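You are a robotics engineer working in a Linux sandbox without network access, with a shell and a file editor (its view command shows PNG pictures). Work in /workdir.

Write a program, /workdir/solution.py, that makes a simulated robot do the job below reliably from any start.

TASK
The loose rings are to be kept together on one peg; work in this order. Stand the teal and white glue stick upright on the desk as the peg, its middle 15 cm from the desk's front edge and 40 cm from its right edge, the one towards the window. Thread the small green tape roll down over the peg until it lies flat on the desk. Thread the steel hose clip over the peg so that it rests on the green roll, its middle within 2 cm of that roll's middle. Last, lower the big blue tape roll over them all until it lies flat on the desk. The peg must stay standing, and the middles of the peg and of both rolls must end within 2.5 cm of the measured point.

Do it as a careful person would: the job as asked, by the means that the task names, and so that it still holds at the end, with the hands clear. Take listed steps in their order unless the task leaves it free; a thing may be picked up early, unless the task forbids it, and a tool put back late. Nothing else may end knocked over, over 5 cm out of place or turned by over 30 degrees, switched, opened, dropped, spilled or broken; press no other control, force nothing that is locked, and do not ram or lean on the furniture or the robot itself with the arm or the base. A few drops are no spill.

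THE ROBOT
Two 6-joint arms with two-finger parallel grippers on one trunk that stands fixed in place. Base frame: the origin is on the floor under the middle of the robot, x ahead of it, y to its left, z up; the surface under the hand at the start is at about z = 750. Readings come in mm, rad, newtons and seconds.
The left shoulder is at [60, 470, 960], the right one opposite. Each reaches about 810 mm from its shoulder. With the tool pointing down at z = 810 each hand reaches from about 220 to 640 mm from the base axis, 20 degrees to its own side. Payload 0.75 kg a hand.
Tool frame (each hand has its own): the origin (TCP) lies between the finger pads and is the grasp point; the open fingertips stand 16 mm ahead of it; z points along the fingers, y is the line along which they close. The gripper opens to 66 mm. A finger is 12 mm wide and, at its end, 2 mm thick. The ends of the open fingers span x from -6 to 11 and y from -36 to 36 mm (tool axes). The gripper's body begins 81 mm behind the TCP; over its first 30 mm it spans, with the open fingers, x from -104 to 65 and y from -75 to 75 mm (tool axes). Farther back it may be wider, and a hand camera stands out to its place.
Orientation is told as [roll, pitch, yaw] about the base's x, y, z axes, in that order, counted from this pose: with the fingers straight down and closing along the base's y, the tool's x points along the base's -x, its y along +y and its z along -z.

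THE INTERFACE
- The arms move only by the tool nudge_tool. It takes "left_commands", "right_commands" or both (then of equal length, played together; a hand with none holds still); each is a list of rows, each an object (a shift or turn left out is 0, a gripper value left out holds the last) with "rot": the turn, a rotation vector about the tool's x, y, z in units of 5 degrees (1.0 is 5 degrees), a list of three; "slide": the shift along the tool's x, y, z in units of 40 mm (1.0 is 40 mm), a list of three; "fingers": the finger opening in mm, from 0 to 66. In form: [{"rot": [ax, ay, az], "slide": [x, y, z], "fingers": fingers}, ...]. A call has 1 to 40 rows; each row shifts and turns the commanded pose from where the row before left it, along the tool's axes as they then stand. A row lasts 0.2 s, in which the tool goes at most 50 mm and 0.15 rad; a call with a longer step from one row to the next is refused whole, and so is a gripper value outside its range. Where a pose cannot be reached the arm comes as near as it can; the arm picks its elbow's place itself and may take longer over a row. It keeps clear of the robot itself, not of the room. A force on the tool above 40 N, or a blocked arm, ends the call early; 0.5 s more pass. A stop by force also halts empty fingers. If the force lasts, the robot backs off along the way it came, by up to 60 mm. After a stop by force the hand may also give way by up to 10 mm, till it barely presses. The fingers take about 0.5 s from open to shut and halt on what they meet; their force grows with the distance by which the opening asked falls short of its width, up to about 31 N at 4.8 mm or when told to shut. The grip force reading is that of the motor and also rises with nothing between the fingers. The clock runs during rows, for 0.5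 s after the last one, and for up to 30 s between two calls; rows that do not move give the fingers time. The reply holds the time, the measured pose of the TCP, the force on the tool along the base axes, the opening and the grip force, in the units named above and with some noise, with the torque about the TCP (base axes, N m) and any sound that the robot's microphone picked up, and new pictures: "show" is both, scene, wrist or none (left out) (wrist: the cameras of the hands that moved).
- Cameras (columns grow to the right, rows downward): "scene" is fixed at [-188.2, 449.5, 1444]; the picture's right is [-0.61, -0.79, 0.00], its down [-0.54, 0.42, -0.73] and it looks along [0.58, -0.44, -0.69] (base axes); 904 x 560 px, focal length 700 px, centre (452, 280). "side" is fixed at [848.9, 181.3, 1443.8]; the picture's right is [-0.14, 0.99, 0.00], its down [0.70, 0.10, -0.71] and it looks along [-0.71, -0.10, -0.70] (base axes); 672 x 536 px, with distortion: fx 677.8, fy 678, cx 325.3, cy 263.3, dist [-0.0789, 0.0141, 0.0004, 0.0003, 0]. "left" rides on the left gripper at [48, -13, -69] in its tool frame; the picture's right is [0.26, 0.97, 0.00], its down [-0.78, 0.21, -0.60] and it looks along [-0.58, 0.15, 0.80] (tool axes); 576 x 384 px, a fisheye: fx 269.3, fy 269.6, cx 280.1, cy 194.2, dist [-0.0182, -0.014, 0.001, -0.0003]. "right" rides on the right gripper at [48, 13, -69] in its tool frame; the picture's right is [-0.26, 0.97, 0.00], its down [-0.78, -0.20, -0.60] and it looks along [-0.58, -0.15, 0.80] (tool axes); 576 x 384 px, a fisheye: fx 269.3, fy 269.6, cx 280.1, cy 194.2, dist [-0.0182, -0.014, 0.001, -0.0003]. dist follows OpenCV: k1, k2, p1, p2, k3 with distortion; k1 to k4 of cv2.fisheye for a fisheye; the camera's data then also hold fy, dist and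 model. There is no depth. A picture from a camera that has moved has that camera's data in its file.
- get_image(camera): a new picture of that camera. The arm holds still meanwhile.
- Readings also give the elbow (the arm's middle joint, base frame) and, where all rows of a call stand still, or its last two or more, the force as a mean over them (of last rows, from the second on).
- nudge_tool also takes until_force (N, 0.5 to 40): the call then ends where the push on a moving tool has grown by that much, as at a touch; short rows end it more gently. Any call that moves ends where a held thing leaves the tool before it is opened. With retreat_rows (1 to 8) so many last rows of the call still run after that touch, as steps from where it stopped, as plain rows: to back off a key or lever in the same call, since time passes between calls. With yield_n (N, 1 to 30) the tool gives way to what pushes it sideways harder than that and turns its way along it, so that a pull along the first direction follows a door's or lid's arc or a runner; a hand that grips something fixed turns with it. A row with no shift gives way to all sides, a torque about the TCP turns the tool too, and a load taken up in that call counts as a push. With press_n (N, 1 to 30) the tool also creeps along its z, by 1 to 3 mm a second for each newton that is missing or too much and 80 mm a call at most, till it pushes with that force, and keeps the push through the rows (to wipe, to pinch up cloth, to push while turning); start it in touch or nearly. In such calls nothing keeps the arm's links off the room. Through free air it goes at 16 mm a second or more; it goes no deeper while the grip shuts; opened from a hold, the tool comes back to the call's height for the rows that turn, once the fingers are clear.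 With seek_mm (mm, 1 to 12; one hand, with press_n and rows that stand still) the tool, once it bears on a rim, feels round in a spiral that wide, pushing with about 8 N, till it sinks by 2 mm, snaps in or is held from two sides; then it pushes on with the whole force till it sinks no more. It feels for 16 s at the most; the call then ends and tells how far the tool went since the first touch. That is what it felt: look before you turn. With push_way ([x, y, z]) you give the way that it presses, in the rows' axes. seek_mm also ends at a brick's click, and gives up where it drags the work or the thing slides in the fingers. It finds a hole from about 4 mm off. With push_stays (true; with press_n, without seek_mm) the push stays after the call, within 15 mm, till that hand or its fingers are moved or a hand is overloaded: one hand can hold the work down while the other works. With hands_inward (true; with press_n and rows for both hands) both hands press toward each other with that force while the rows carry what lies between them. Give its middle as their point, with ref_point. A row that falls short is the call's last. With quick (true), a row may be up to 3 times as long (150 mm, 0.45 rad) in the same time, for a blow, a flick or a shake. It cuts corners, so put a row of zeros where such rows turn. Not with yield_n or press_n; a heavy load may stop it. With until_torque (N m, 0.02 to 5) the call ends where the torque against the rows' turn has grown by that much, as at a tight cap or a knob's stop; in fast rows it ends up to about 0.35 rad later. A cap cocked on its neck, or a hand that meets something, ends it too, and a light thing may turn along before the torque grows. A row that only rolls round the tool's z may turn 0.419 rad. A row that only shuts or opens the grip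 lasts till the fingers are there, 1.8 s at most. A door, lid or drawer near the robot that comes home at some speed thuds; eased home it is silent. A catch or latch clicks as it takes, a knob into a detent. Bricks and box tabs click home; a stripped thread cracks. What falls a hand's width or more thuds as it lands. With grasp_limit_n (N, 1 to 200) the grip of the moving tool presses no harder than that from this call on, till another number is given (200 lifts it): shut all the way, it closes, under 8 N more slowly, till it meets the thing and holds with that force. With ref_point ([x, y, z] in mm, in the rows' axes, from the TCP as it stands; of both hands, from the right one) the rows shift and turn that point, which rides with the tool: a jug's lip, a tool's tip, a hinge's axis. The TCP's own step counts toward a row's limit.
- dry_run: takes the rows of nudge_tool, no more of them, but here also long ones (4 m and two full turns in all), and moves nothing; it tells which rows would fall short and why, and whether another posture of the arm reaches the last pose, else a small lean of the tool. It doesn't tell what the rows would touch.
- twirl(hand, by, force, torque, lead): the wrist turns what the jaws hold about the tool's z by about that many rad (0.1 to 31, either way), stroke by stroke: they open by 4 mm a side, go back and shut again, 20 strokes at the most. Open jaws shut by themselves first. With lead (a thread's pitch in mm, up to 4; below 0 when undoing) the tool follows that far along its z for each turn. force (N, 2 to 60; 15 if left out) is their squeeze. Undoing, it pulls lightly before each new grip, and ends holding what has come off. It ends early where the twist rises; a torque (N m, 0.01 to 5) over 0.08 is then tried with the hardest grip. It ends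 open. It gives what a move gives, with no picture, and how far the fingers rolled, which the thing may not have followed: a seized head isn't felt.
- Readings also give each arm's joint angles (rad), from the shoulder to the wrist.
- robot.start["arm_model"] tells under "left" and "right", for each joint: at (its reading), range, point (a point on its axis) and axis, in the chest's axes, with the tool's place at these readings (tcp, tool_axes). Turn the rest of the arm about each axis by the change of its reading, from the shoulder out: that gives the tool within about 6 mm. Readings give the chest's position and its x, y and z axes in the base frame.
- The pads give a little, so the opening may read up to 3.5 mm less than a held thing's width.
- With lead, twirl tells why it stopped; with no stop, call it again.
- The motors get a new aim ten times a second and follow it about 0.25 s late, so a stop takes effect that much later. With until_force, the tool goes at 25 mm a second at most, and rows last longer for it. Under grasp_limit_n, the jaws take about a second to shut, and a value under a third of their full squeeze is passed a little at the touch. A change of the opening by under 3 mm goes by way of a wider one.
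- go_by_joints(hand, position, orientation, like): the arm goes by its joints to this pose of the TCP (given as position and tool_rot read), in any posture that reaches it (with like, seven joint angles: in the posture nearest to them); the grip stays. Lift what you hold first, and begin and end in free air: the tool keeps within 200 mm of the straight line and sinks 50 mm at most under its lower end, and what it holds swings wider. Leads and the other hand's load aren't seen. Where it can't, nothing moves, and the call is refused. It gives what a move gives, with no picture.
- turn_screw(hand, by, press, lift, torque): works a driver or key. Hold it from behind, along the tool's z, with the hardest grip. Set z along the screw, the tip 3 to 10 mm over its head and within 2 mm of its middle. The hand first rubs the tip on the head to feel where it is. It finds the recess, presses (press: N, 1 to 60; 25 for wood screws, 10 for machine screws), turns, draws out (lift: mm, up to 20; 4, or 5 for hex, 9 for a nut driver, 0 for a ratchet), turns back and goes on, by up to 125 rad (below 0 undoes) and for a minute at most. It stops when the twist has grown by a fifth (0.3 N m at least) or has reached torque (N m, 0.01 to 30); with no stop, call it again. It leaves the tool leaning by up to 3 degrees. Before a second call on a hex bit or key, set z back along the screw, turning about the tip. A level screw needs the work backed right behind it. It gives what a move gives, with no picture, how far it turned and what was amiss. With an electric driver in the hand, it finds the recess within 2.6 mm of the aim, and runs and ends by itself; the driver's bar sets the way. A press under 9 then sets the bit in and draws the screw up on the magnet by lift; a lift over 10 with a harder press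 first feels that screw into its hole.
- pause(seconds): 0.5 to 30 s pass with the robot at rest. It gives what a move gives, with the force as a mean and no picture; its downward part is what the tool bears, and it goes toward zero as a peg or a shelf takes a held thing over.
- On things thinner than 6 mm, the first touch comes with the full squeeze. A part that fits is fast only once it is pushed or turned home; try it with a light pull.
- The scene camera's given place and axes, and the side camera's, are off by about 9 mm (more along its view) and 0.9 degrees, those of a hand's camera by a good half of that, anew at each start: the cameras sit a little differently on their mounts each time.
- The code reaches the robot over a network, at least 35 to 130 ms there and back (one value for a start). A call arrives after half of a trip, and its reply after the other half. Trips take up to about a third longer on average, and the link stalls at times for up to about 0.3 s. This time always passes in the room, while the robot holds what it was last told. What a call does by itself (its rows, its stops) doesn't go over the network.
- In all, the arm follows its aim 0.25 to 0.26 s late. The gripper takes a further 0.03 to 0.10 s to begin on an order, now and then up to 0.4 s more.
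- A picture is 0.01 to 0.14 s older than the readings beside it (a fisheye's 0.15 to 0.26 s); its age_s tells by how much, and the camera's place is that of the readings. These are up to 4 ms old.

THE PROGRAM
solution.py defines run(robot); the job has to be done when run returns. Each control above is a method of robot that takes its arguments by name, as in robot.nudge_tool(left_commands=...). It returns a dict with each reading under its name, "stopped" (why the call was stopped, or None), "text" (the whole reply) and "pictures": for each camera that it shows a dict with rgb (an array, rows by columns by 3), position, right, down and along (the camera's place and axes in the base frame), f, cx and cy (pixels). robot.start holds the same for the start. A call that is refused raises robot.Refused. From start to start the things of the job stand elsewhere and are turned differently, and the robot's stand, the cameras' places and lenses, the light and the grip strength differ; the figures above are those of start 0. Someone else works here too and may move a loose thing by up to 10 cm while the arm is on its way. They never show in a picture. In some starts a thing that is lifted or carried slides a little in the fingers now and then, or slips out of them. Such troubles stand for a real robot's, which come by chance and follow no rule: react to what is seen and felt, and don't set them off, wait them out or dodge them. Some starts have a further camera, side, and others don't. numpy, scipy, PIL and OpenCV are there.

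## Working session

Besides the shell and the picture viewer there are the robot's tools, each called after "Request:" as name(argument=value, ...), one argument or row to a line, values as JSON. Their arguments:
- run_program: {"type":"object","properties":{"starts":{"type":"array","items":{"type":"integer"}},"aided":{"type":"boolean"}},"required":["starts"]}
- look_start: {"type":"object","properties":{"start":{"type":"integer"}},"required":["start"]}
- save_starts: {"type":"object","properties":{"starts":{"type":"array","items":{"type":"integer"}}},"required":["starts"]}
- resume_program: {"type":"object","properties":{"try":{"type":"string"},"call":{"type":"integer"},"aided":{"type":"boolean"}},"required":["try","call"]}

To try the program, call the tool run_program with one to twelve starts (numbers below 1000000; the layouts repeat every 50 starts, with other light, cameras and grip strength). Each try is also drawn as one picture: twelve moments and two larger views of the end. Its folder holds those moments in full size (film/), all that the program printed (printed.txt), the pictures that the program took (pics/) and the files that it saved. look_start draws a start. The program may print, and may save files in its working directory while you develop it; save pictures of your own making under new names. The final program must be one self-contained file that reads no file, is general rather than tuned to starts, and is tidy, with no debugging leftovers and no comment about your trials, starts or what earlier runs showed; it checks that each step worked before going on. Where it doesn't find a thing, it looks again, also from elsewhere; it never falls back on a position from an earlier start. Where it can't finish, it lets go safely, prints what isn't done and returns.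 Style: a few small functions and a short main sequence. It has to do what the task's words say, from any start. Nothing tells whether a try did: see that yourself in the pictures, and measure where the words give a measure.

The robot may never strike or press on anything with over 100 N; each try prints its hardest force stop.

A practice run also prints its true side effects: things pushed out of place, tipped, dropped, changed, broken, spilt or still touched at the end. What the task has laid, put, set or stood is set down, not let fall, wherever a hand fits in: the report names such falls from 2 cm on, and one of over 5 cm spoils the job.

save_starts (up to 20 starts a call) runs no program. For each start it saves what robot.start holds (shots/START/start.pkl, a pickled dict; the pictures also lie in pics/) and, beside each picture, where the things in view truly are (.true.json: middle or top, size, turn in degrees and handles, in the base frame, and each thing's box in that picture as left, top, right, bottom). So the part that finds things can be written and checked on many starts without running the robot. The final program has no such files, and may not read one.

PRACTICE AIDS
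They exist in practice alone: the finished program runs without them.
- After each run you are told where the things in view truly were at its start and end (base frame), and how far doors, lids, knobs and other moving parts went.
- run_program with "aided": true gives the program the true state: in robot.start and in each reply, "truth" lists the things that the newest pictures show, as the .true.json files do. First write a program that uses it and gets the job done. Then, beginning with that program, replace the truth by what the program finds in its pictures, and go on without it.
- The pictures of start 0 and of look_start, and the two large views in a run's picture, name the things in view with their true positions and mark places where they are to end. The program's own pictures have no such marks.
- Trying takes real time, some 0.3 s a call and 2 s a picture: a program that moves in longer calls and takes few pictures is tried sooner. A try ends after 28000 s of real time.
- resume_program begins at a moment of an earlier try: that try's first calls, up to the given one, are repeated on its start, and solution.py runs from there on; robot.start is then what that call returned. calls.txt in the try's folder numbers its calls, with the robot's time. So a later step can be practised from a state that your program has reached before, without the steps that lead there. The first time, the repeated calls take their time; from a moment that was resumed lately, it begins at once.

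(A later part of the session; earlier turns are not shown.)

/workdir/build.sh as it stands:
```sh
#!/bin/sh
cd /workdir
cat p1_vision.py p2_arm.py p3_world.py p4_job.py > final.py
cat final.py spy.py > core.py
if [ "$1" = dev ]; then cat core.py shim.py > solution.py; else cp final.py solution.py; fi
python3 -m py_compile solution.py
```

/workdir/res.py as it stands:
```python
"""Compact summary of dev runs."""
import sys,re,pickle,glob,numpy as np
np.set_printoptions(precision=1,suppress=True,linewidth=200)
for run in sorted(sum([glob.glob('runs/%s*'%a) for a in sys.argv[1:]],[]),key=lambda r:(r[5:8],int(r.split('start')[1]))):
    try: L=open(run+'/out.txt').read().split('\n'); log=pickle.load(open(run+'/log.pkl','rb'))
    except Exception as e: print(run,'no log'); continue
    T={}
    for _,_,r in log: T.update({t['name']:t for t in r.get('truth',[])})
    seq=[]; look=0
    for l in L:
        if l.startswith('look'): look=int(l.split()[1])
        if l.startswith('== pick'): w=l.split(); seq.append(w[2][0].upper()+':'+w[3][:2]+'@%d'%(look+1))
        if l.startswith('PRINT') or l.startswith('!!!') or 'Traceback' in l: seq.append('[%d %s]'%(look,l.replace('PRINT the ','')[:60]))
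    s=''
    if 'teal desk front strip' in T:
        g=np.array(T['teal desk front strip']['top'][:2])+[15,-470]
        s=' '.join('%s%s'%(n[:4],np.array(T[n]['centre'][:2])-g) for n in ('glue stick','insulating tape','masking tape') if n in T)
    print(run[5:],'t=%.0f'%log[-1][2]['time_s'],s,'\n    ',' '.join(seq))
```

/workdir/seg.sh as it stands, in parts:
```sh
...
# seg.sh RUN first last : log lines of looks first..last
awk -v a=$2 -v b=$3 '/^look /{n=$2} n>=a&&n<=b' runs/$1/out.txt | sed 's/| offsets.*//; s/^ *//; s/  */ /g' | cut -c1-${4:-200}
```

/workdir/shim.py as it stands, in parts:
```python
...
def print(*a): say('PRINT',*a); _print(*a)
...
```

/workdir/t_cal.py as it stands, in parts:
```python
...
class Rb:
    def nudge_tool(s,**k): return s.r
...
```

```bash
cd /workdir && awk '{printf "%s:%s ", $1,$2}' runs/051_start253/calls.txt | fold -w 4000
```

```text
1:3.6 2:5.9 3:6.7 4:10.5 5:13.4 6:14.2 7:19.9 8:20.7 9:23.1 10:23.9 11:27.2 12:28.0 13:33.8 14:34.6 15:39.3 16:42.9 17:43.8 18:45.3 19:49.2 20:54.2 21:55.0 22:56.4 23:57.7 24:58.5 25:59.6 26:60.4 27:62.2 28:63.3 29:64.1 30:65.4 31:66.2 32:67.8 33:68.8 34:69.6 35:70.9 36:71.8 37:74.2 38:76.0 39:76.8 40:78.4 41:79.2 42:80.8 43:81.5 44:83.0 45:83.8 46:85.4 47:86.2 48:88.2 49:89.4 50:90.6 51:91.4 52:92.7 53:93.5 54:96.4 55:97.6 56:98.4 57:103.0 58:106.9 59:107.7 60:109.0 61:110.2 62:111.0 63:113.8 64:114.6 65:116.5 66:117.5 67:118.3 68:119.7 69:120.7 70:121.5 71:123.1 72:124.1 73:124.9 74:126.6 75:127.4 76:130.9 77:132.3 78:133.5 79:136.1 80:138.2 81:139.0 82:142.4 83:143.2 84:144.7 85:145.5 86:147.9 87:148.7 88:150.5 89:151.3 90:152.9 91:153.7 92:155.3 93:156.1 94:157.8 95:158.6 96:162.3 97:163.4 98:164.4 99:167.6 100:169.3 101:170.2 102:173.8 103:174.6 104:177.9 105:178.7 106:180.0 107:180.9 108:183.2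 109:184.0 110:185.9 111:186.7 112:188.2 113:189.0 114:190.7 115:191.5 116:193.1 117:193.9 118:197.6 119:200.2 120:201.0 121:202.8 122:203.6 123:205.2 124:206.2 125:207.1 126:208.8 127:209.6 128:211.3 129:212.1 130:213.6 131:214.3 132:215.7 133:216.5 134:218.6 135:219.4 136:220.5 137:221.3 138:224.9 139:226.1 140:226.9 141:231.4 142:236.2 143:237.0 144:237.8 145:239.2 146:240.6 147:241.4 148:243.9 149:244.8 150:246.6 151:247.4 152:249.0 153:249.8 154:251.3 155:252.3 156:253.3 157:254.1 158:255.8 159:256.7 160:260.3 161:262.5 162:263.3 163:264.9 164:265.9 165:266.7 166:268.3 167:269.1 168:270.9 169:271.7 170:273.3 171:274.2 172:275.6 173:276.4 174:277.8 175:278.6 176:280.4 177:281.2 178:282.4 179:283.2 180:286.9 181:288.3 182:289.1 183:291.7 184:292.8 185:293.5 186:294.7 187:295.5 188:298.0 189:298.8 190:300.6 191:301.4 192:302.9 193:303.7 194:305.2 195:306.2 196:307.1 197:308.7 198:309.5 199:312.8 200:314.4 201:315.4 202:318.8 203:323.3 204:324.1 205:325.7 206:329.3 207:330.1 208:334.3 209:335.1 210:340.4 211:341.2 212:345.5 213:349.9 214:351.1 215:351.9 216:353.7 217:357.4 218:358.2 219:359.0 220:360.6 221:361.4 222:363.9 223:364.9 224:365.7 225:367.5 226:368.4 227:369.9 228:370.9 229:372.5 230:373.7 231:374.5 232:376.2 233:377.0 234:380.7 235:383.5 236:384.3 237:386.0 238:387.1 239:387.9 240:389.5 241:390.3 242:392.2 243:393.2 244:394.0 245:395.7 246:396.5 247:397.9 248:398.7 249:400.4 250:401.1 251:402.4 252:403.2 253:406.6 254:408.0 255:408.8 256:414.3 257:417.5 258:418.6 259:419.4 260:420.4 261:421.7 262:422.5 263:424.6 264:425.4 265:427.2 266:428.0 267:429.6 268:430.4 269:432.1 270:433.1 271:433.9 272:435.0 273:435.8 274:438.2 275:440.2 276:441.3 277:444.5 278:447.5 279:448.5 280:449.4 281:451.0 282:452.8 283:453.6 284:456.6 285:457.4 286:463.0 287:463.9 288:466.8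 289:467.6 290:469.2 291:473.7 292:474.5 293:478.9 294:482.9 295:484.1 296:484.9 297:486.9 298:491.0 299:492.0 300:492.8 301:494.4 302:495.2 303:497.5 304:498.3 305:500.0 306:500.8 307:502.3 308:503.1 309:504.6 310:505.4 311:506.5 312:507.3 313:510.8 314:515.0 315:515.9 316:517.3 317:518.1 318:519.6 319:520.6 320:521.4 321:523.2 322:524.0 323:525.9 324:527.0 325:527.8 326:529.3 327:530.3 328:531.1 329:532.4 330:533.2 331:535.0 332:536.4 333:537.8 334:538.6 335:541.9 336:543.3 337:548.6 338:549.4 339:550.7 340:551.7 341:552.7 342:553.8 343:554.5 344:556.2 345:557.0 346:558.8 347:559.8 348:560.8 349:561.6 350:563.2 351:564.0 352:565.3 353:566.3 354:567.1 355:568.5 356:569.3 357:571.0 358:572.3 359:573.5 360:574.3 361:575.5 362:576.4 363:579.9 364:581.1 365:581.9 366:584.7 367:586.1 368:586.9 369:588.2 370:589.1 371:591.2 372:592.0 373:593.7 374:594.5 375:596.1 376:596.9 377:598.4 378:599.4 379:600.4 380:601.4 381:602.2 382:603.5 383:604.3 384:607.8 385:612.9 386:613.7 387:615.1 388:615.9 389:617.5 390:618.5 391:619.4 392:621.4 393:622.1 394:623.8 395:624.5 396:626.0 397:627.0 398:627.8 399:629.2 400:630.2 401:632.1 402:632.9 403:635.3 404:636.1 405:639.5 406:640.8 407:641.7 408:646.4 409:651.1 410:652.1 411:652.9 412:654.1 413:655.5 414:656.3 415:658.7 416:659.5 417:661
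.3 418:662.2 419:663.8 420:664.6 421:666.1 422:667.1 423:668.0 424:669.1 425:669.9 426:673.3 427:676.4 428:677.1 429:678.7 430:679.5 431:681.1 432:681.9 433:683.7 434:684.5 435:686.2 436:687.2 437:688.0 438:689.5 439:690.5 440:691.8 441:692.8 442:693.6 443:695.0 444:695.8 445:697.6 446:698.5 447:699.7 448:700.5 449:704.0 450:705.4 451:706.3 452:710.4 
```

View /workdir/runs/051_start253/film.png

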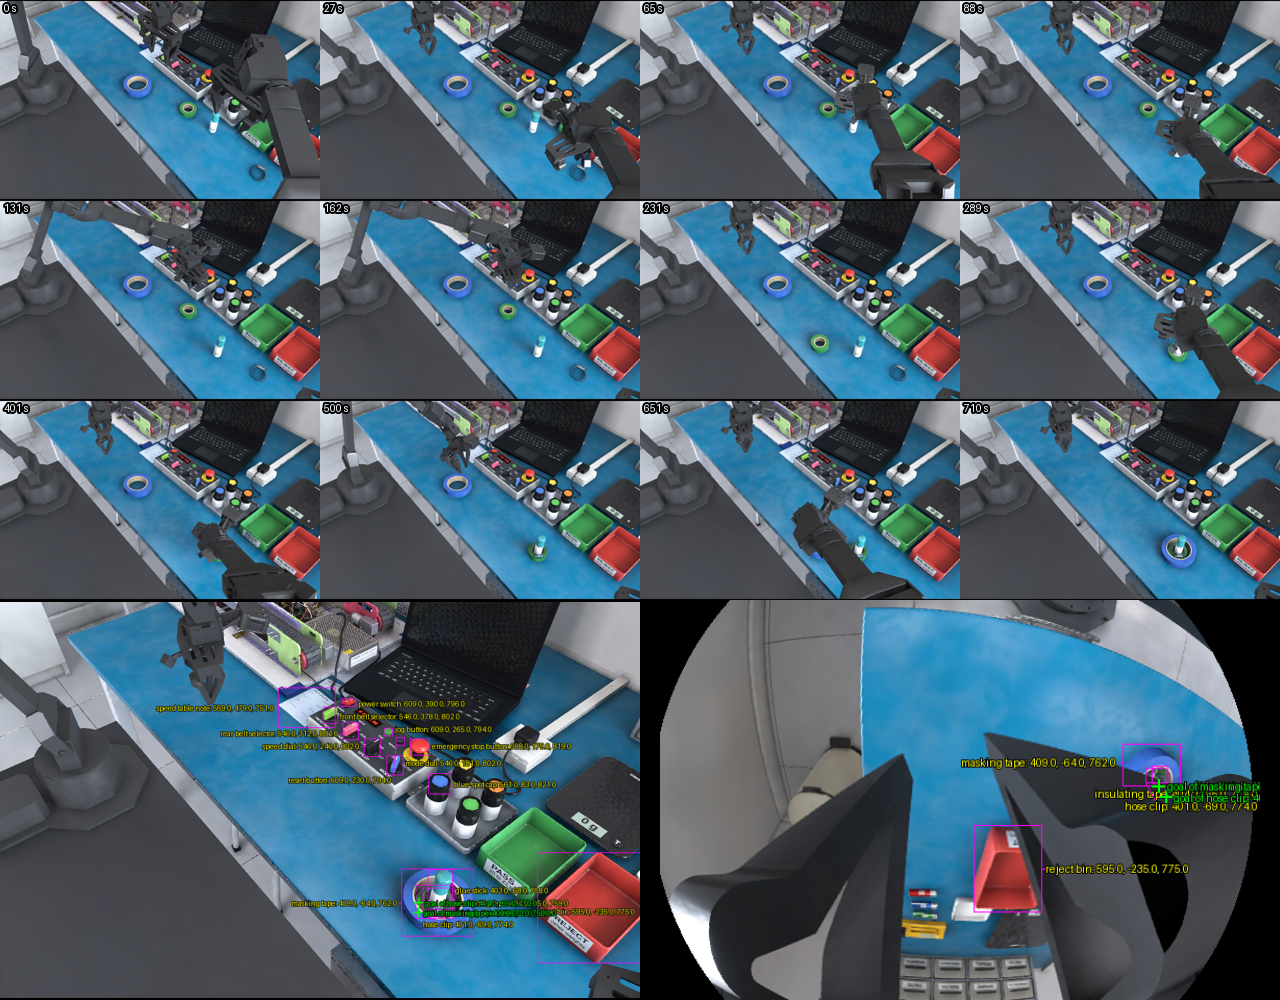

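```bash
cd /workdir && cat > solution.py <<'E'
def run(robot):
    r = robot.nudge_tool(right_commands=[{"slide": [0, 0, 0]}], left_commands=[{"slide": [0, 0, 0]}], show="both")
    print(r["left_position"], r["left_grip_width"], r["right_position"], r["right_grip_width"])
    for t in r["truth"]:
        if any(k in str(t.get("name")) for k in ("glue", "tape", "clip")):
            print({k: v for k, v in t.items() if k not in ("box", "handles", "size")})
E
cp solution.py probe.py
```

```text
(no output)
```

Request:
resume_program(
  try="051_start253",
  call=203,
  aided=true,
)

```text
start 253: the program ran to its end; ended at 323 s after 1 calls; force stops 1, the hardest at 40 N; side effects: glue stick tipped; insulating tape was dropped, not set down; insulating tape was let fall 7 cm into its place; picture: runs/052_start253/film.png
truly, at the start (base frame, mm): glue stick middle [461.0, 10.0, 798.0], turned 114.0 degrees; teal desk front strip top [385.0, 400.0, 750.0], turned -90.0 degrees; insulating tape middle [452.0, 128.0, 759.0], turned -140.0 degrees; hose clip middle [452.0, -196.0, 756.0], turned 102.0 degrees; masking tape middle [380.0, 349.0, 762.0], turned -172.0 degrees; mode dial middle [546.0, 181.0, 802.0], turned to 0.0 degrees (shut 0.0, open 60.0); speed dial middle [546.0, 246.0, 802.0], turned to 90.0 degrees (shut 0.0, open 180.0); blue-spot cap middle [561.0, 83.0, 821.0], turned -90.0 degrees; rear belt selector middle [546.0, 312.0, 802.0], turned to 0.0 degrees (shut -45.0, open 45.0); emergency stop button middle [608.0, 179.0, 819.0], slid to 0.0 (shut 0.0, open 6.0); blue-topped cylinder middle [561.0, 83.0, 789.0], turned -90.0 degrees; green-spot cap middle [561.0, 11.0, 821.0], turned -40.0 degrees; reset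 button middle [609.0, 230.0, 794.0], slid to -0.0 (shut 0.0, open 3.0); jog button middle [609.0, 265.0, 794.0], slid to -0.0 (shut 0.0, open 3.0); front belt selector middle [546.0, 378.0, 802.0], turned to 0.0 degrees (shut -45.0, open 45.0); yellow-spot cap middle [629.0, 83.0, 821.0], turned 10.0 degrees
truly, at the end (base frame, mm): glue stick middle [427.0, -127.0, 763.0], turned -63.0 degrees; teal desk front strip top [385.0, 400.0, 750.0], turned -90.0 degrees; insulating tape middle [444.0, 102.0, 759.0], turned -146.0 degrees; hose clip middle [452.0, -196.0, 756.0], turned 102.0 degrees; masking tape middle [380.0, 349.0, 762.0], turned -172.0 degrees; front belt selector middle [546.0, 378.0, 802.0], turned to 0.0 degrees (shut -45.0, open 45.0); rear belt selector middle [546.0, 312.0, 802.0], turned to 0.0 degrees (shut -45.0, open 45.0); speed dial middle [546.0, 246.0, 802.0], turned to 90.0 degrees (shut 0.0, open 180.0); power switch middle [609.0, 390.0, 796.0], turned to 11.0 degrees (shut -11.0, open 11.0); jog button middle [609.0, 265.0, 794.0], slid to -0.0 (shut 0.0, open 3.0); mode dial middle [546.0, 181.0, 802.0], turned to 0.0 degrees (shut 0.0, open 60.0); reset button middle [609.0, 230.0, 794.0], slid to -0.0 (shut 0.0, open 3.0); speed table note middle [569.0, 479.0, 751.0]; emergency stop button middle [608.0, 179.0, 819.0], slid to 0.0 (shut 0.0, open 6.0); pin note middle [662.0, 489.0, 750.0]; blue-spot cap middle [561.0, 83.0, 821.0], turned -90.0 degrees
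truly, parts that move: mode dial turns from 0 (shut) to 60 (open) degrees: 0 at the start, 0 to 0 on the way, 0 at the end; speed dial turns from 0 (shut) to 180 (open) degrees: 90 at the start, 90 to 90 on the way, 90 at the end; rear belt selector turns from -45 (shut) to 45 (open) degrees: 0 at the start, 0 to 0 on the way, 0 at the end; emergency stop button slides from 0 (shut) to 6 (open) mm: 0 at the start, 0 to 0 on the way, 0 at the end; reset button slides from 0 (shut) to 3 (open) mm: -0 at the start, -0 to -0 on the way, -0 at the end; jog button slides from 0 (shut) to 3 (open) mm: -0 at the start, -0 to -0 on the way, -0 at the end; front belt selector turns from -45 (shut) to 45 (open) degrees: 0 at the start, 0 to 0 on the way, 0 at the end; power switch turns from -11 (shut) to 11 (open) degrees: 11 at the start, 11 to 11 on the way, 11 at the end
[440.8, 353.9, 916.3] 65.9 [302.2, -393.6, 1050.9] 0.0
{'name': 'glue stick', 'centre': [427.0, -127.0, 763.0], 'yaw': -63.0, 'tilt': 90, 'foot_top_z': [746.0, 779.0]}
{'name': 'insulating tape', 'centre': [444.0, 102.0, 759.0], 'yaw': -146.0, 'tilt': 0, 'foot_top_z': [750.0, 769.0]}
{'name': 'hose clip', 'centre': [452.0, -196.0, 756.0], 'yaw': 102.0, 'tilt': 0, 'foot_top_z': [750.0, 762.0]}
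{'name': 'masking tape', 'centre': [380.0, 349.0, 762.0], 'yaw': -172.0, 'tilt': 0, 'foot_top_z': [750.0, 775.0]}
```

Request:
resume_program(
  try="051_start253",
  call=334,
  aided=true,
)

```text
start 253: the program ran to its end; ended at 539 s after 1 calls; force stops 0; side effects: glue stick tipped; insulating tape was dropped, not set down; insulating tape was let fall 7 cm into its place; picture: runs/053_start253/film.png
truly, at the start (base frame, mm): glue stick middle [461.0, 10.0, 798.0], turned 114.0 degrees; teal desk front strip top [385.0, 400.0, 750.0], turned -90.0 degrees; insulating tape middle [452.0, 128.0, 759.0], turned -140.0 degrees; hose clip middle [452.0, -196.0, 756.0], turned 102.0 degrees; masking tape middle [380.0, 349.0, 762.0], turned -172.0 degrees; mode dial middle [546.0, 181.0, 802.0], turned to 0.0 degrees (shut 0.0, open 60.0); speed dial middle [546.0, 246.0, 802.0], turned to 90.0 degrees (shut 0.0, open 180.0); blue-spot cap middle [561.0, 83.0, 821.0], turned -90.0 degrees; rear belt selector middle [546.0, 312.0, 802.0], turned to 0.0 degrees (shut -45.0, open 45.0); emergency stop button middle [608.0, 179.0, 819.0], slid to 0.0 (shut 0.0, open 6.0); blue-topped cylinder middle [561.0, 83.0, 789.0], turned -90.0 degrees; green-spot cap middle [561.0, 11.0, 821.0], turned -40.0 degrees; reset button middle [609.0, 230.0, 794.0], slid to -0.0 (shut 0.0, open 3.0); jog button middle [609.0, 265.0, 794.0], slid to -0.0 (shut 0.0, open 3.0); front belt selector middle [546.0, 378.0, 802.0], turned to 0.0 degrees (shut -45.0, open 45.0); yellow-spot cap middle [629.0, 83.0, 821.0], turned 10.0 degrees
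truly, at the end (base frame, mm): glue stick middle [427.0, -127.0, 763.0], turned -63.0 degrees; teal desk front strip top [385.0, 400.0, 750.0], turned -90.0 degrees; insulating tape middle [444.0, 102.0, 759.0], turned -146.0 degrees; hose clip middle [452.0, -196.0, 756.0], turned 102.0 degrees; masking tape middle [380.0, 349.0, 762.0], turned -172.0 degrees; blue-spot cap middle [561.0, 83.0, 821.0], turned -90.0 degrees; green-spot cap middle [561.0, 11.0, 821.0], turned -40.0 degrees; blue-topped cylinder middle [561.0, 83.0, 789.0], turned -90.0 degrees; green-topped cylinder middle [561.0, 11.0, 789.0], turned -40.0 degrees; mode dial middle [546.0, 181.0, 802.0], turned to 0.0 degrees (shut 0.0, open 60.0); grey test piece tray middle [595.0, 47.0, 759.0], turned -90.0 degrees; yellow-spot cap middle [629.0, 83.0, 821.0], turned 10.0 degrees; orange-spot cap middle [629.0, 11.0, 821.0], turned 60.0 degrees; speed dial middle [546.0, 246.0, 802.0], turned to 90.0 degrees (shut 0.0, open 180.0); emergency stop button middle [608.0, 179.0, 819.0], slid to 0.0 (shut 0.0, open 6.0); yellow-topped cylinder middle [629.0, 83.0, 789.0], turned 10.0 degrees
truly, parts that move: mode dial turns from 0 (shut) to 60 (open) degrees: 0 at the start, 0 to 0 on the way, 0 at the end; speed dial turns from 0 (shut) to 180 (open) degrees: 90 at the start, 90 to 90 on the way, 90 at the end; rear belt selector turns from -45 (shut) to 45 (open) degrees: 0 at the start, 0 to 0 on the way, 0 at the end; emergency stop button slides from 0 (shut) to 6 (open) mm: 0 at the start, 0 to 0 on the way, 0 at the end; reset button slides from 0 (shut) to 3 (open) mm: -0 at the start, -0 to -0 on the way, -0 at the end; jog button slides from 0 (shut) to 3 (open) mm: -0 at the start, -0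 to -0 on the way, -0 at the end; front belt selector turns from -45 (shut) to 45 (open) degrees: 0 at the start, 0 to 0 on the way, 0 at the end; power switch turns from -11 (shut) to 11 (open) degrees: 11 at the start, 11 to 11 on the way, 11 at the end
[381.5, 63.7, 862.6] 0.1 [298.4, -393.7, 1053.4] 65.7
{'name': 'glue stick', 'centre': [427.0, -127.0, 763.0], 'yaw': -63.0, 'tilt': 90, 'foot_top_z': [746.0, 779.0]}
{'name': 'insulating tape', 'centre': [444.0, 102.0, 759.0], 'yaw': -146.0, 'tilt': 0, 'foot_top_z': [750.0, 769.0]}
{'name': 'hose clip', 'centre': [452.0, -196.0, 756.0], 'yaw': 102.0, 'tilt': 0, 'foot_top_z': [750.0, 762.0]}
{'name': 'masking tape', 'centre': [380.0, 349.0, 762.0], 'yaw': -172.0, 'tilt': 0, 'foot_top_z': [750.0, 775.0]}
```

```bash
cd /workdir && ./build.sh && cmp solution.py old/final_049.py && echo restored
```

```text
restored
```

```bash
cd /workdir && ./build.sh dev
```

```text
(no output)
```

Request:
run_program(
  starts=[253],
  aided=true,
)

```text
start 253: the program ran to its end; ended at 393 s after 266 calls; force stops 0; side effects: none; picture: runs/054_start253/film.png
truly, at the start (base frame, mm): glue stick middle [461.0, 10.0, 798.0], turned 114.0 degrees; teal desk front strip top [385.0, 400.0, 750.0], turned -90.0 degrees; insulating tape middle [452.0, 128.0, 759.0], turned -140.0 degrees; hose clip middle [452.0, -196.0, 756.0], turned 102.0 degrees; masking tape middle [380.0, 349.0, 762.0], turned -172.0 degrees; mode dial middle [546.0, 181.0, 802.0], turned to 0.0 degrees (shut 0.0, open 60.0); speed dial middle [546.0, 246.0, 802.0], turned to 90.0 degrees (shut 0.0, open 180.0); blue-spot cap middle [561.0, 83.0, 821.0], turned -90.0 degrees; rear belt selector middle [546.0, 312.0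, 802.0], turned to 0.0 degrees (shut -45.0, open 45.0); emergency stop button middle [608.0, 179.0, 819.0], slid to 0.0 (shut 0.0, open 6.0); blue-topped cylinder middle [561.0, 83.0, 789.0], turned -90.0 degrees; green-spot cap middle [561.0, 11.0, 821.0], turned -40.0 degrees; reset button middle [609.0, 230.0, 794.0], slid to -0.0 (shut 0.0, open 3.0); jog button middle [609.0, 265.0, 794.0], slid to -0.0 (shut 0.0, open 3.0); front belt selector middle [546.0, 378.0, 802.0], turned to 0.0 degrees (shut -45.0, open 45.0); yellow-spot cap middle [629.0, 83.0, 821.0], turned 10.0 degrees
truly, at the end (base frame, mm): glue stick middle [403.0, -66.0, 798.0], turned 105.0 degrees; teal desk front strip top [385.0, 400.0, 750.0], turned -90.0 degrees; insulating tape middle [403.0, -65.0, 759.0], turned 155.0 degrees; hose clip middle [404.0, -65.0, 775.0], turned 147.0 degrees; masking tape middle [398.0, -62.0, 762.0], turned 147.0 degrees; front belt selector middle [546.0, 378.0, 802.0], turned to 0.0 degrees (shut -45.0, open 45.0); rear belt selector middle [546.0, 312.0, 802.0], turned to 0.0 degrees (shut -45.0, open 45.0); speed dial middle [546.0, 246.0, 802.0], turned to 90.0 degrees (shut 0.0, open 180.0); power switch middle [609.0, 390.0, 796.0], turned to 11.0 degrees (shut -11.0, open 11.0); mode dial middle [546.0, 181.0, 802.0], turned to 0.0 degrees (shut 0.0, open 60.0); speed table note middle [569.0, 479.0, 751.0]; jog button middle [609.0, 265.0, 794.0], slid to -0.0 (shut 0.0, open 3.0); reject bin middle [595.0, -235.0, 775.0], turned -90.0 degrees; reset button middle [609.0, 230.0, 794.0], slid to -0.0 (shut 0.0, open 3.0); emergency stop button middle [608.0, 179.0, 819.0], slid to 0.0 (shut 0.0, open 6.0); blue-spot cap middle [561.0, 83.0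, 821.0], turned -90.0 degrees
truly, parts that move: mode dial turns from 0 (shut) to 60 (open) degrees: 0 at the start, 0 to 0 on the way, 0 at the end; speed dial turns from 0 (shut) to 180 (open) degrees: 90 at the start, 90 to 90 on the way, 90 at the end; rear belt selector turns from -45 (shut) to 45 (open) degrees: 0 at the start, 0 to 0 on the way, 0 at the end; emergency stop button slides from 0 (shut) to 6 (open) mm: 0 at the start, 0 to 0 on the way, 0 at the end; reset button slides from 0 (shut) to 3 (open) mm: -0 at the start, -0 to -0 on the way, -0 at the end; jog button slides from 0 (shut) to 3 (open) mm: -0 at the start, -0 to -0 on the way, -0 at the end; front belt selector turns from -45 (shut) to 45 (open) degrees: 0 at the start, 0 to 0 on the way, 0 at the end; power switch turns from -11 (shut) to 11 (open) degrees: 11 at the start, 11 to 11 on the way, 11 at the end
The peg stands with all three rings on it.
```

```bash
cd /workdir && ./build.sh && cmp solution.py old/final_049.py && echo restored; python3 res.py 054; grep -n -B9 "fingers 25" runs/054_start253/out.txt | grep -v "fit \|best " | sed 's/| offsets.*//; s/  */ /g' | cut -c1-170
```

```text
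restored
054_start253 t=393 glue[3. 4.] insu[3. 5.] mask[-2.  8.] 
     R:gl@6 L:gr@21 R:gr@38 R:ho@55 L:bl@71 R:bl@88 [104 PRINT The peg stands with all three rings on it.]
622- seen 
623- glide left [372.9 64.5 777.8] yaw -60 lean 16 err [ 0.7 -1.1 3.7] t=314
624- glide left [372.9 64.5 777.8] yaw -60 lean 16 err [ 1.2 -1.7 3.4] t=315
625-look 85 left [374.1 62.8 781.2] []
630- seen 
631: fingers 25 -> 25.7
--
751- seen hose err[ 0.8 -0.8 -0.1] 
752- glide right [357.6 -46.2 777.6] yaw 70 lean 25 err [0.1 1. 2.2] t=381
753-look 102 right [357.8 -45.2 779.8] []
759- seen hose err[ 0.7 -0.9 -0.1] 
760: fingers 25 -> 25.1
```

Request:
run_program(
  starts=[254,255],
)

```text
start 254: the program ran to its end; ended at 378 s after 252 calls; force stops 0; side effects: none; picture: runs/055_start254/film.png
truly, at the start (base frame, mm): glue stick middle [487.0, 36.0, 798.0], turned 168.0 degrees; teal desk front strip top [385.0, 450.0, 750.0], turned -90.0 degrees; insulating tape middle [303.0, 112.0, 759.0], turned 91.0 degrees; hose clip middle [462.0, -99.0, 756.0], turned -37.0 degrees; masking tape middle [311.0, 354.0, 762.0], turned -119.0 degrees; mode dial middle [546.0, 231.0, 802.0], turned to 0.0 degrees (shut 0.0, open 60.0); blue-spot cap middle [561.0, 133.0, 821.0], turned -90.0 degrees; speed dial middle [546.0, 296.0, 802.0], turned to 90.0 degrees (shut 0.0, open 180.0); green-spot cap middle [561.0, 61.0, 821.0], turned -40.0 degrees; blue-topped cylinder middle [561.0, 133.0, 789.0], turned -90.0 degrees; emergency stop button middle [608.0, 229.0, 819.0], slid to 0.0 (shut 0.0, open 6.0); rear belt selector middle [546.0, 362.0, 802.0], turned to 0.0 degrees (shut -45.0, open 45.0); yellow-spot cap middle [629.0, 133.0, 821.0],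 turned 10.0 degrees; green-topped cylinder middle [561.0, 61.0, 789.0], turned -40.0 degrees; reset button middle [609.0, 280.0, 794.0], slid to -0.0 (shut 0.0, open 3.0); jog button middle [609.0, 315.0, 794.0], slid to -0.0 (shut 0.0, open 3.0)
truly, at the end (base frame, mm): glue stick middle [402.0, -18.0, 798.0], turned -112.0 degrees; teal desk front strip top [385.0, 450.0, 750.0], turned -90.0 degrees; insulating tape middle [404.0, -17.0, 759.0], turned 85.0 degrees; hose clip middle [402.0, -22.0, 775.0], turned -23.0 degrees; masking tape middle [403.0, -13.0, 762.0], turned -177.0 degrees; rear belt selector middle [546.0, 362.0, 802.0], turned to 0.0 degrees (shut -45.0, open 45.0); front belt selector middle [546.0, 428.0, 802.0], turned to 0.0 degrees (shut -45.0, open 45.0); speed dial middle [546.0, 296.0, 802.0], turned to 90.0 degrees (shut 0.0, open 180.0); mode dial middle [546.0, 231.0, 802.0], turned to 0.0 degrees (shut 0.0, open 60.0); power switch middle [609.0, 440.0, 796.0], turned to 11.0 degrees (shut -11.0, open 11.0); jog button middle [609.0, 315.0, 794.0], slid to -0.0 (shut 0.0, open 3.0); reset button middle [609.0, 280.0, 794.0], slid to -0.0 (shut 0.0, open 3.0); emergency stop button middle [608.0, 229.0, 819.0], slid to 0.0 (shut 0.0, open 6.0); speed table note middle [569.0, 529.0, 751.0]; blue-spot cap middle [561.0, 133.0, 821.0], turned -90.0 degrees; reject bin middle [595.0, -185.0, 775.0], turned -90.0 degrees
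truly, parts that move: mode dial turns from 0 (shut) to 60 (open) degrees: 0 at the start, 0 to 0 on the way, 0 at the end; speed dial turns from 0 (shut) to 180 (open) degrees: 90 at the start, 90 to 90 on the way, 90 at the end; emergency stop button slides from 0 (shut) to 6 (open) mm: 0 at the start, 0 to 0 on the way, 0 at the end; rear belt selector turns from -45 (shut) to 45 (open) degrees: 0 at the start, 0 to 0 on the way, 0 at the end; reset button slides from 0 (shut) to 3 (open) mm: -0 at the start, -0 to -0 on the way, -0 at the end; jog button slides from 0 (shut) to 3 (open) mm: -0 at the start, -0 to -0 on the way, -0 at the end; front belt selector turns from -45 (shut) to 45 (open) degrees: 0 at the start, 0 to 0 on the way, 0 at the end; power switch turns from -11 (shut) to 11 (open) degrees: 11 at the start, 11 to 11 on the way, 11 at the end
Trying again: the green tape roll is not where it was.
The peg stands with all three rings on it.

start 255: the program ran to its end; ended at 376 s after 268 calls; force stops 0; side effects: none; picture: runs/055_start255/film.png
truly, at the start (base frame, mm): glue stick middle [441.0, 176.0, 798.0], turned -23.0 degrees; teal desk front strip top [385.0, 450.0, 750.0], turned -90.0 degrees; insulating tape middle [348.0, 126.0, 759.0], turned 79.0 degrees; hose clip middle [339.0, -183.0, 756.0], turned -135.0 degrees; masking tape middle [294.0, 309.0, 762.0], turned 7.0 degrees; speed dial middle [546.0, 296.0, 802.0], turned to 90.0 degrees (shut 0.0, open 180.0); green-spot cap middle [561.0, 61.0, 821.0], turned -40.0 degrees; mode dial middle [546.0, 231.0, 802.0], turned to 0.0 degrees (shut 0.0, open 60.0); rear belt selector middle [546.0, 362.0, 802.0], turned to 0.0 degrees (shut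 -45.0, open 45.0); green-topped cylinder middle [561.0, 61.0, 789.0], turned -40.0 degrees; blue-spot cap middle [561.0, 133.0, 821.0], turned -90.0 degrees; front belt selector middle [546.0, 428.0, 802.0], turned to 0.0 degrees (shut -45.0, open 45.0); emergency stop button middle [608.0, 229.0, 819.0], slid to 0.0 (shut 0.0, open 6.0); pass bin middle [595.0, -55.0, 775.0], turned -90.0 degrees; reset button middle [609.0, 280.0, 794.0], slid to -0.0 (shut 0.0, open 3.0); jog button middle [609.0, 315.0, 794.0], slid to -0.0 (shut 0.0, open 3.0)
truly, at the end (base frame, mm): glue stick middle [403.0, -17.0, 798.0], turned -63.0 degrees; teal desk front strip top [385.0, 450.0, 750.0], turned -90.0 degrees; insulating tape middle [406.0, -16.0, 759.0], turned 84.0 degrees; hose clip middle [400.0, -17.0, 775.0], turned -75.0 degrees; masking tape middle [410.0, -16.0, 762.0], turned 75.0 degrees; rear belt selector middle [546.0, 362.0, 802.0], turned to 0.0 degrees (shut -45.0, open 45.0); front belt selector middle [546.0, 428.0, 802.0], turned to 0.0 degrees (shut -45.0, open 45.0); speed dial middle [546.0, 296.0, 802.0], turned to 90.0 degrees (shut 0.0, open 180.0); mode dial middle [546.0, 231.0, 802.0], turned to 0.0 degrees (shut 0.0, open 60.0); jog button middle [609.0, 315.0, 794.0], slid to -0.0 (shut 0.0, open 3.0); reset button middle [609.0, 280.0, 794.0], slid to -0.0 (shut 0.0, open 3.0); emergency stop button middle [608.0, 229.0, 819.0], slid to 0.0 (shut 0.0, open 6.0); speed table note middle [569.0, 529.0, 751.0]; blue-spot cap middle [561.0, 133.0, 821.0], turned -90.0 degrees; blue-topped cylinder middle [561.0, 133.0, 789.0], turned -90.0 degrees; reject bin middle [595.0, -185.0, 775.0], turned -90.0 degrees
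truly, parts that move: speed dial turns from 0 (shut) to 180 (open) degrees: 90 at the start, 90 to 90 on the way, 90 at the end; mode dial turns from 0 (shut) to 60 (open) degrees: 0 at the start, 0 to 0 on the way, 0 at the end; rear belt selector turns from -45 (shut) to 45 (open) degrees: 0 at the start, 0 to 0 on the way, 0 at the end; front belt selector turns from -45 (shut) to 45 (open) degrees: 0 at the start, 0 to 0 on the way, 0 at the end; emergency stop button slides from 0 (shut) to 6 (open) mm: 0 at the start, 0 to 0 on the way, 0 at the end; reset button slides from 0 (shut) to 3 (open) mm: -0 at the start, -0 to -0 on the way, -0 at the end; jog button slides from 0 (shut) to 3 (open) mm: -0 at the start, -0 to -0 on the way, -0 at the end; power switch turns from -11 (shut) to 11 (open) degrees: 11 at the start, 11 to 11 on the way, 11 at the end
Trying again: the green tape roll lies otherwise than planned.
The peg stands with all three rings on it.
```

```bash
cd /workdir && cmp solution.py old/final_049.py && cmp solution.py runs/051_start253/solution.py && echo "final in place" && python3 - <<'E'
import glob,cv2,numpy as np
ims=[]
for d in sorted(glob.glob('runs/051_start*')+glob.glob('runs/055_start*')):
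    im=cv2.resize(cv2.imread(d+'/film.png')[400:600,960:1280],None,fx=1.35,fy=1.35,interpolation=cv2.INTER_CUBIC)
    cv2.putText(im,d[9:],(60,14),0,.5,(0,255,255),1); ims.append(im)
cv2.imwrite('tmp/a.png',np.vstack([np.hstack(ims[k:k+4]) for k in (0,4,8)]))
E
```

```text
final in place
```

View /workdir/tmp/a.png

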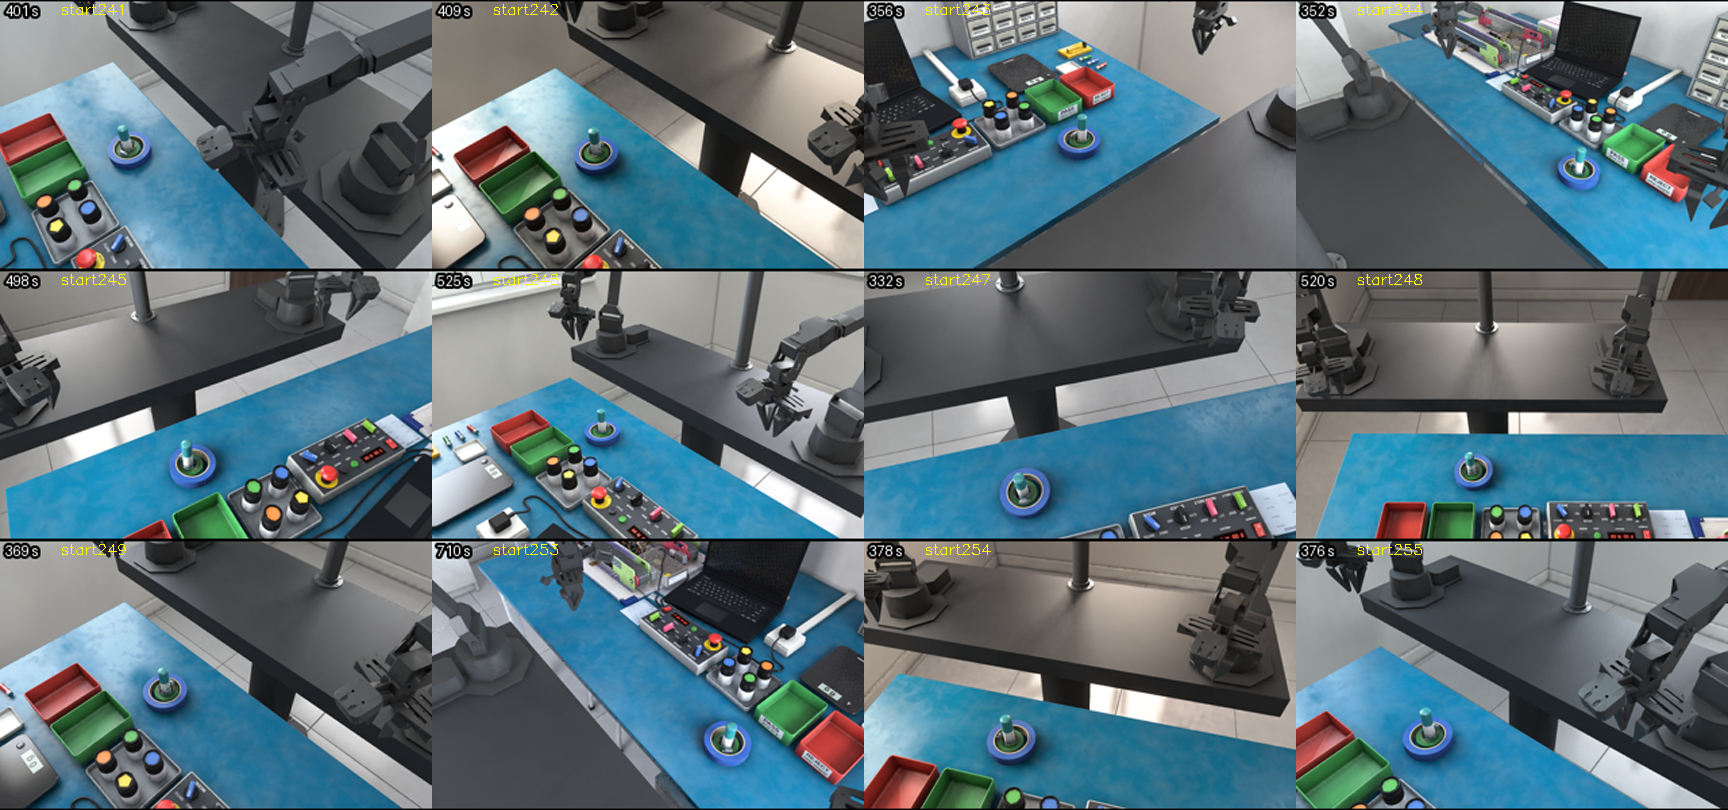

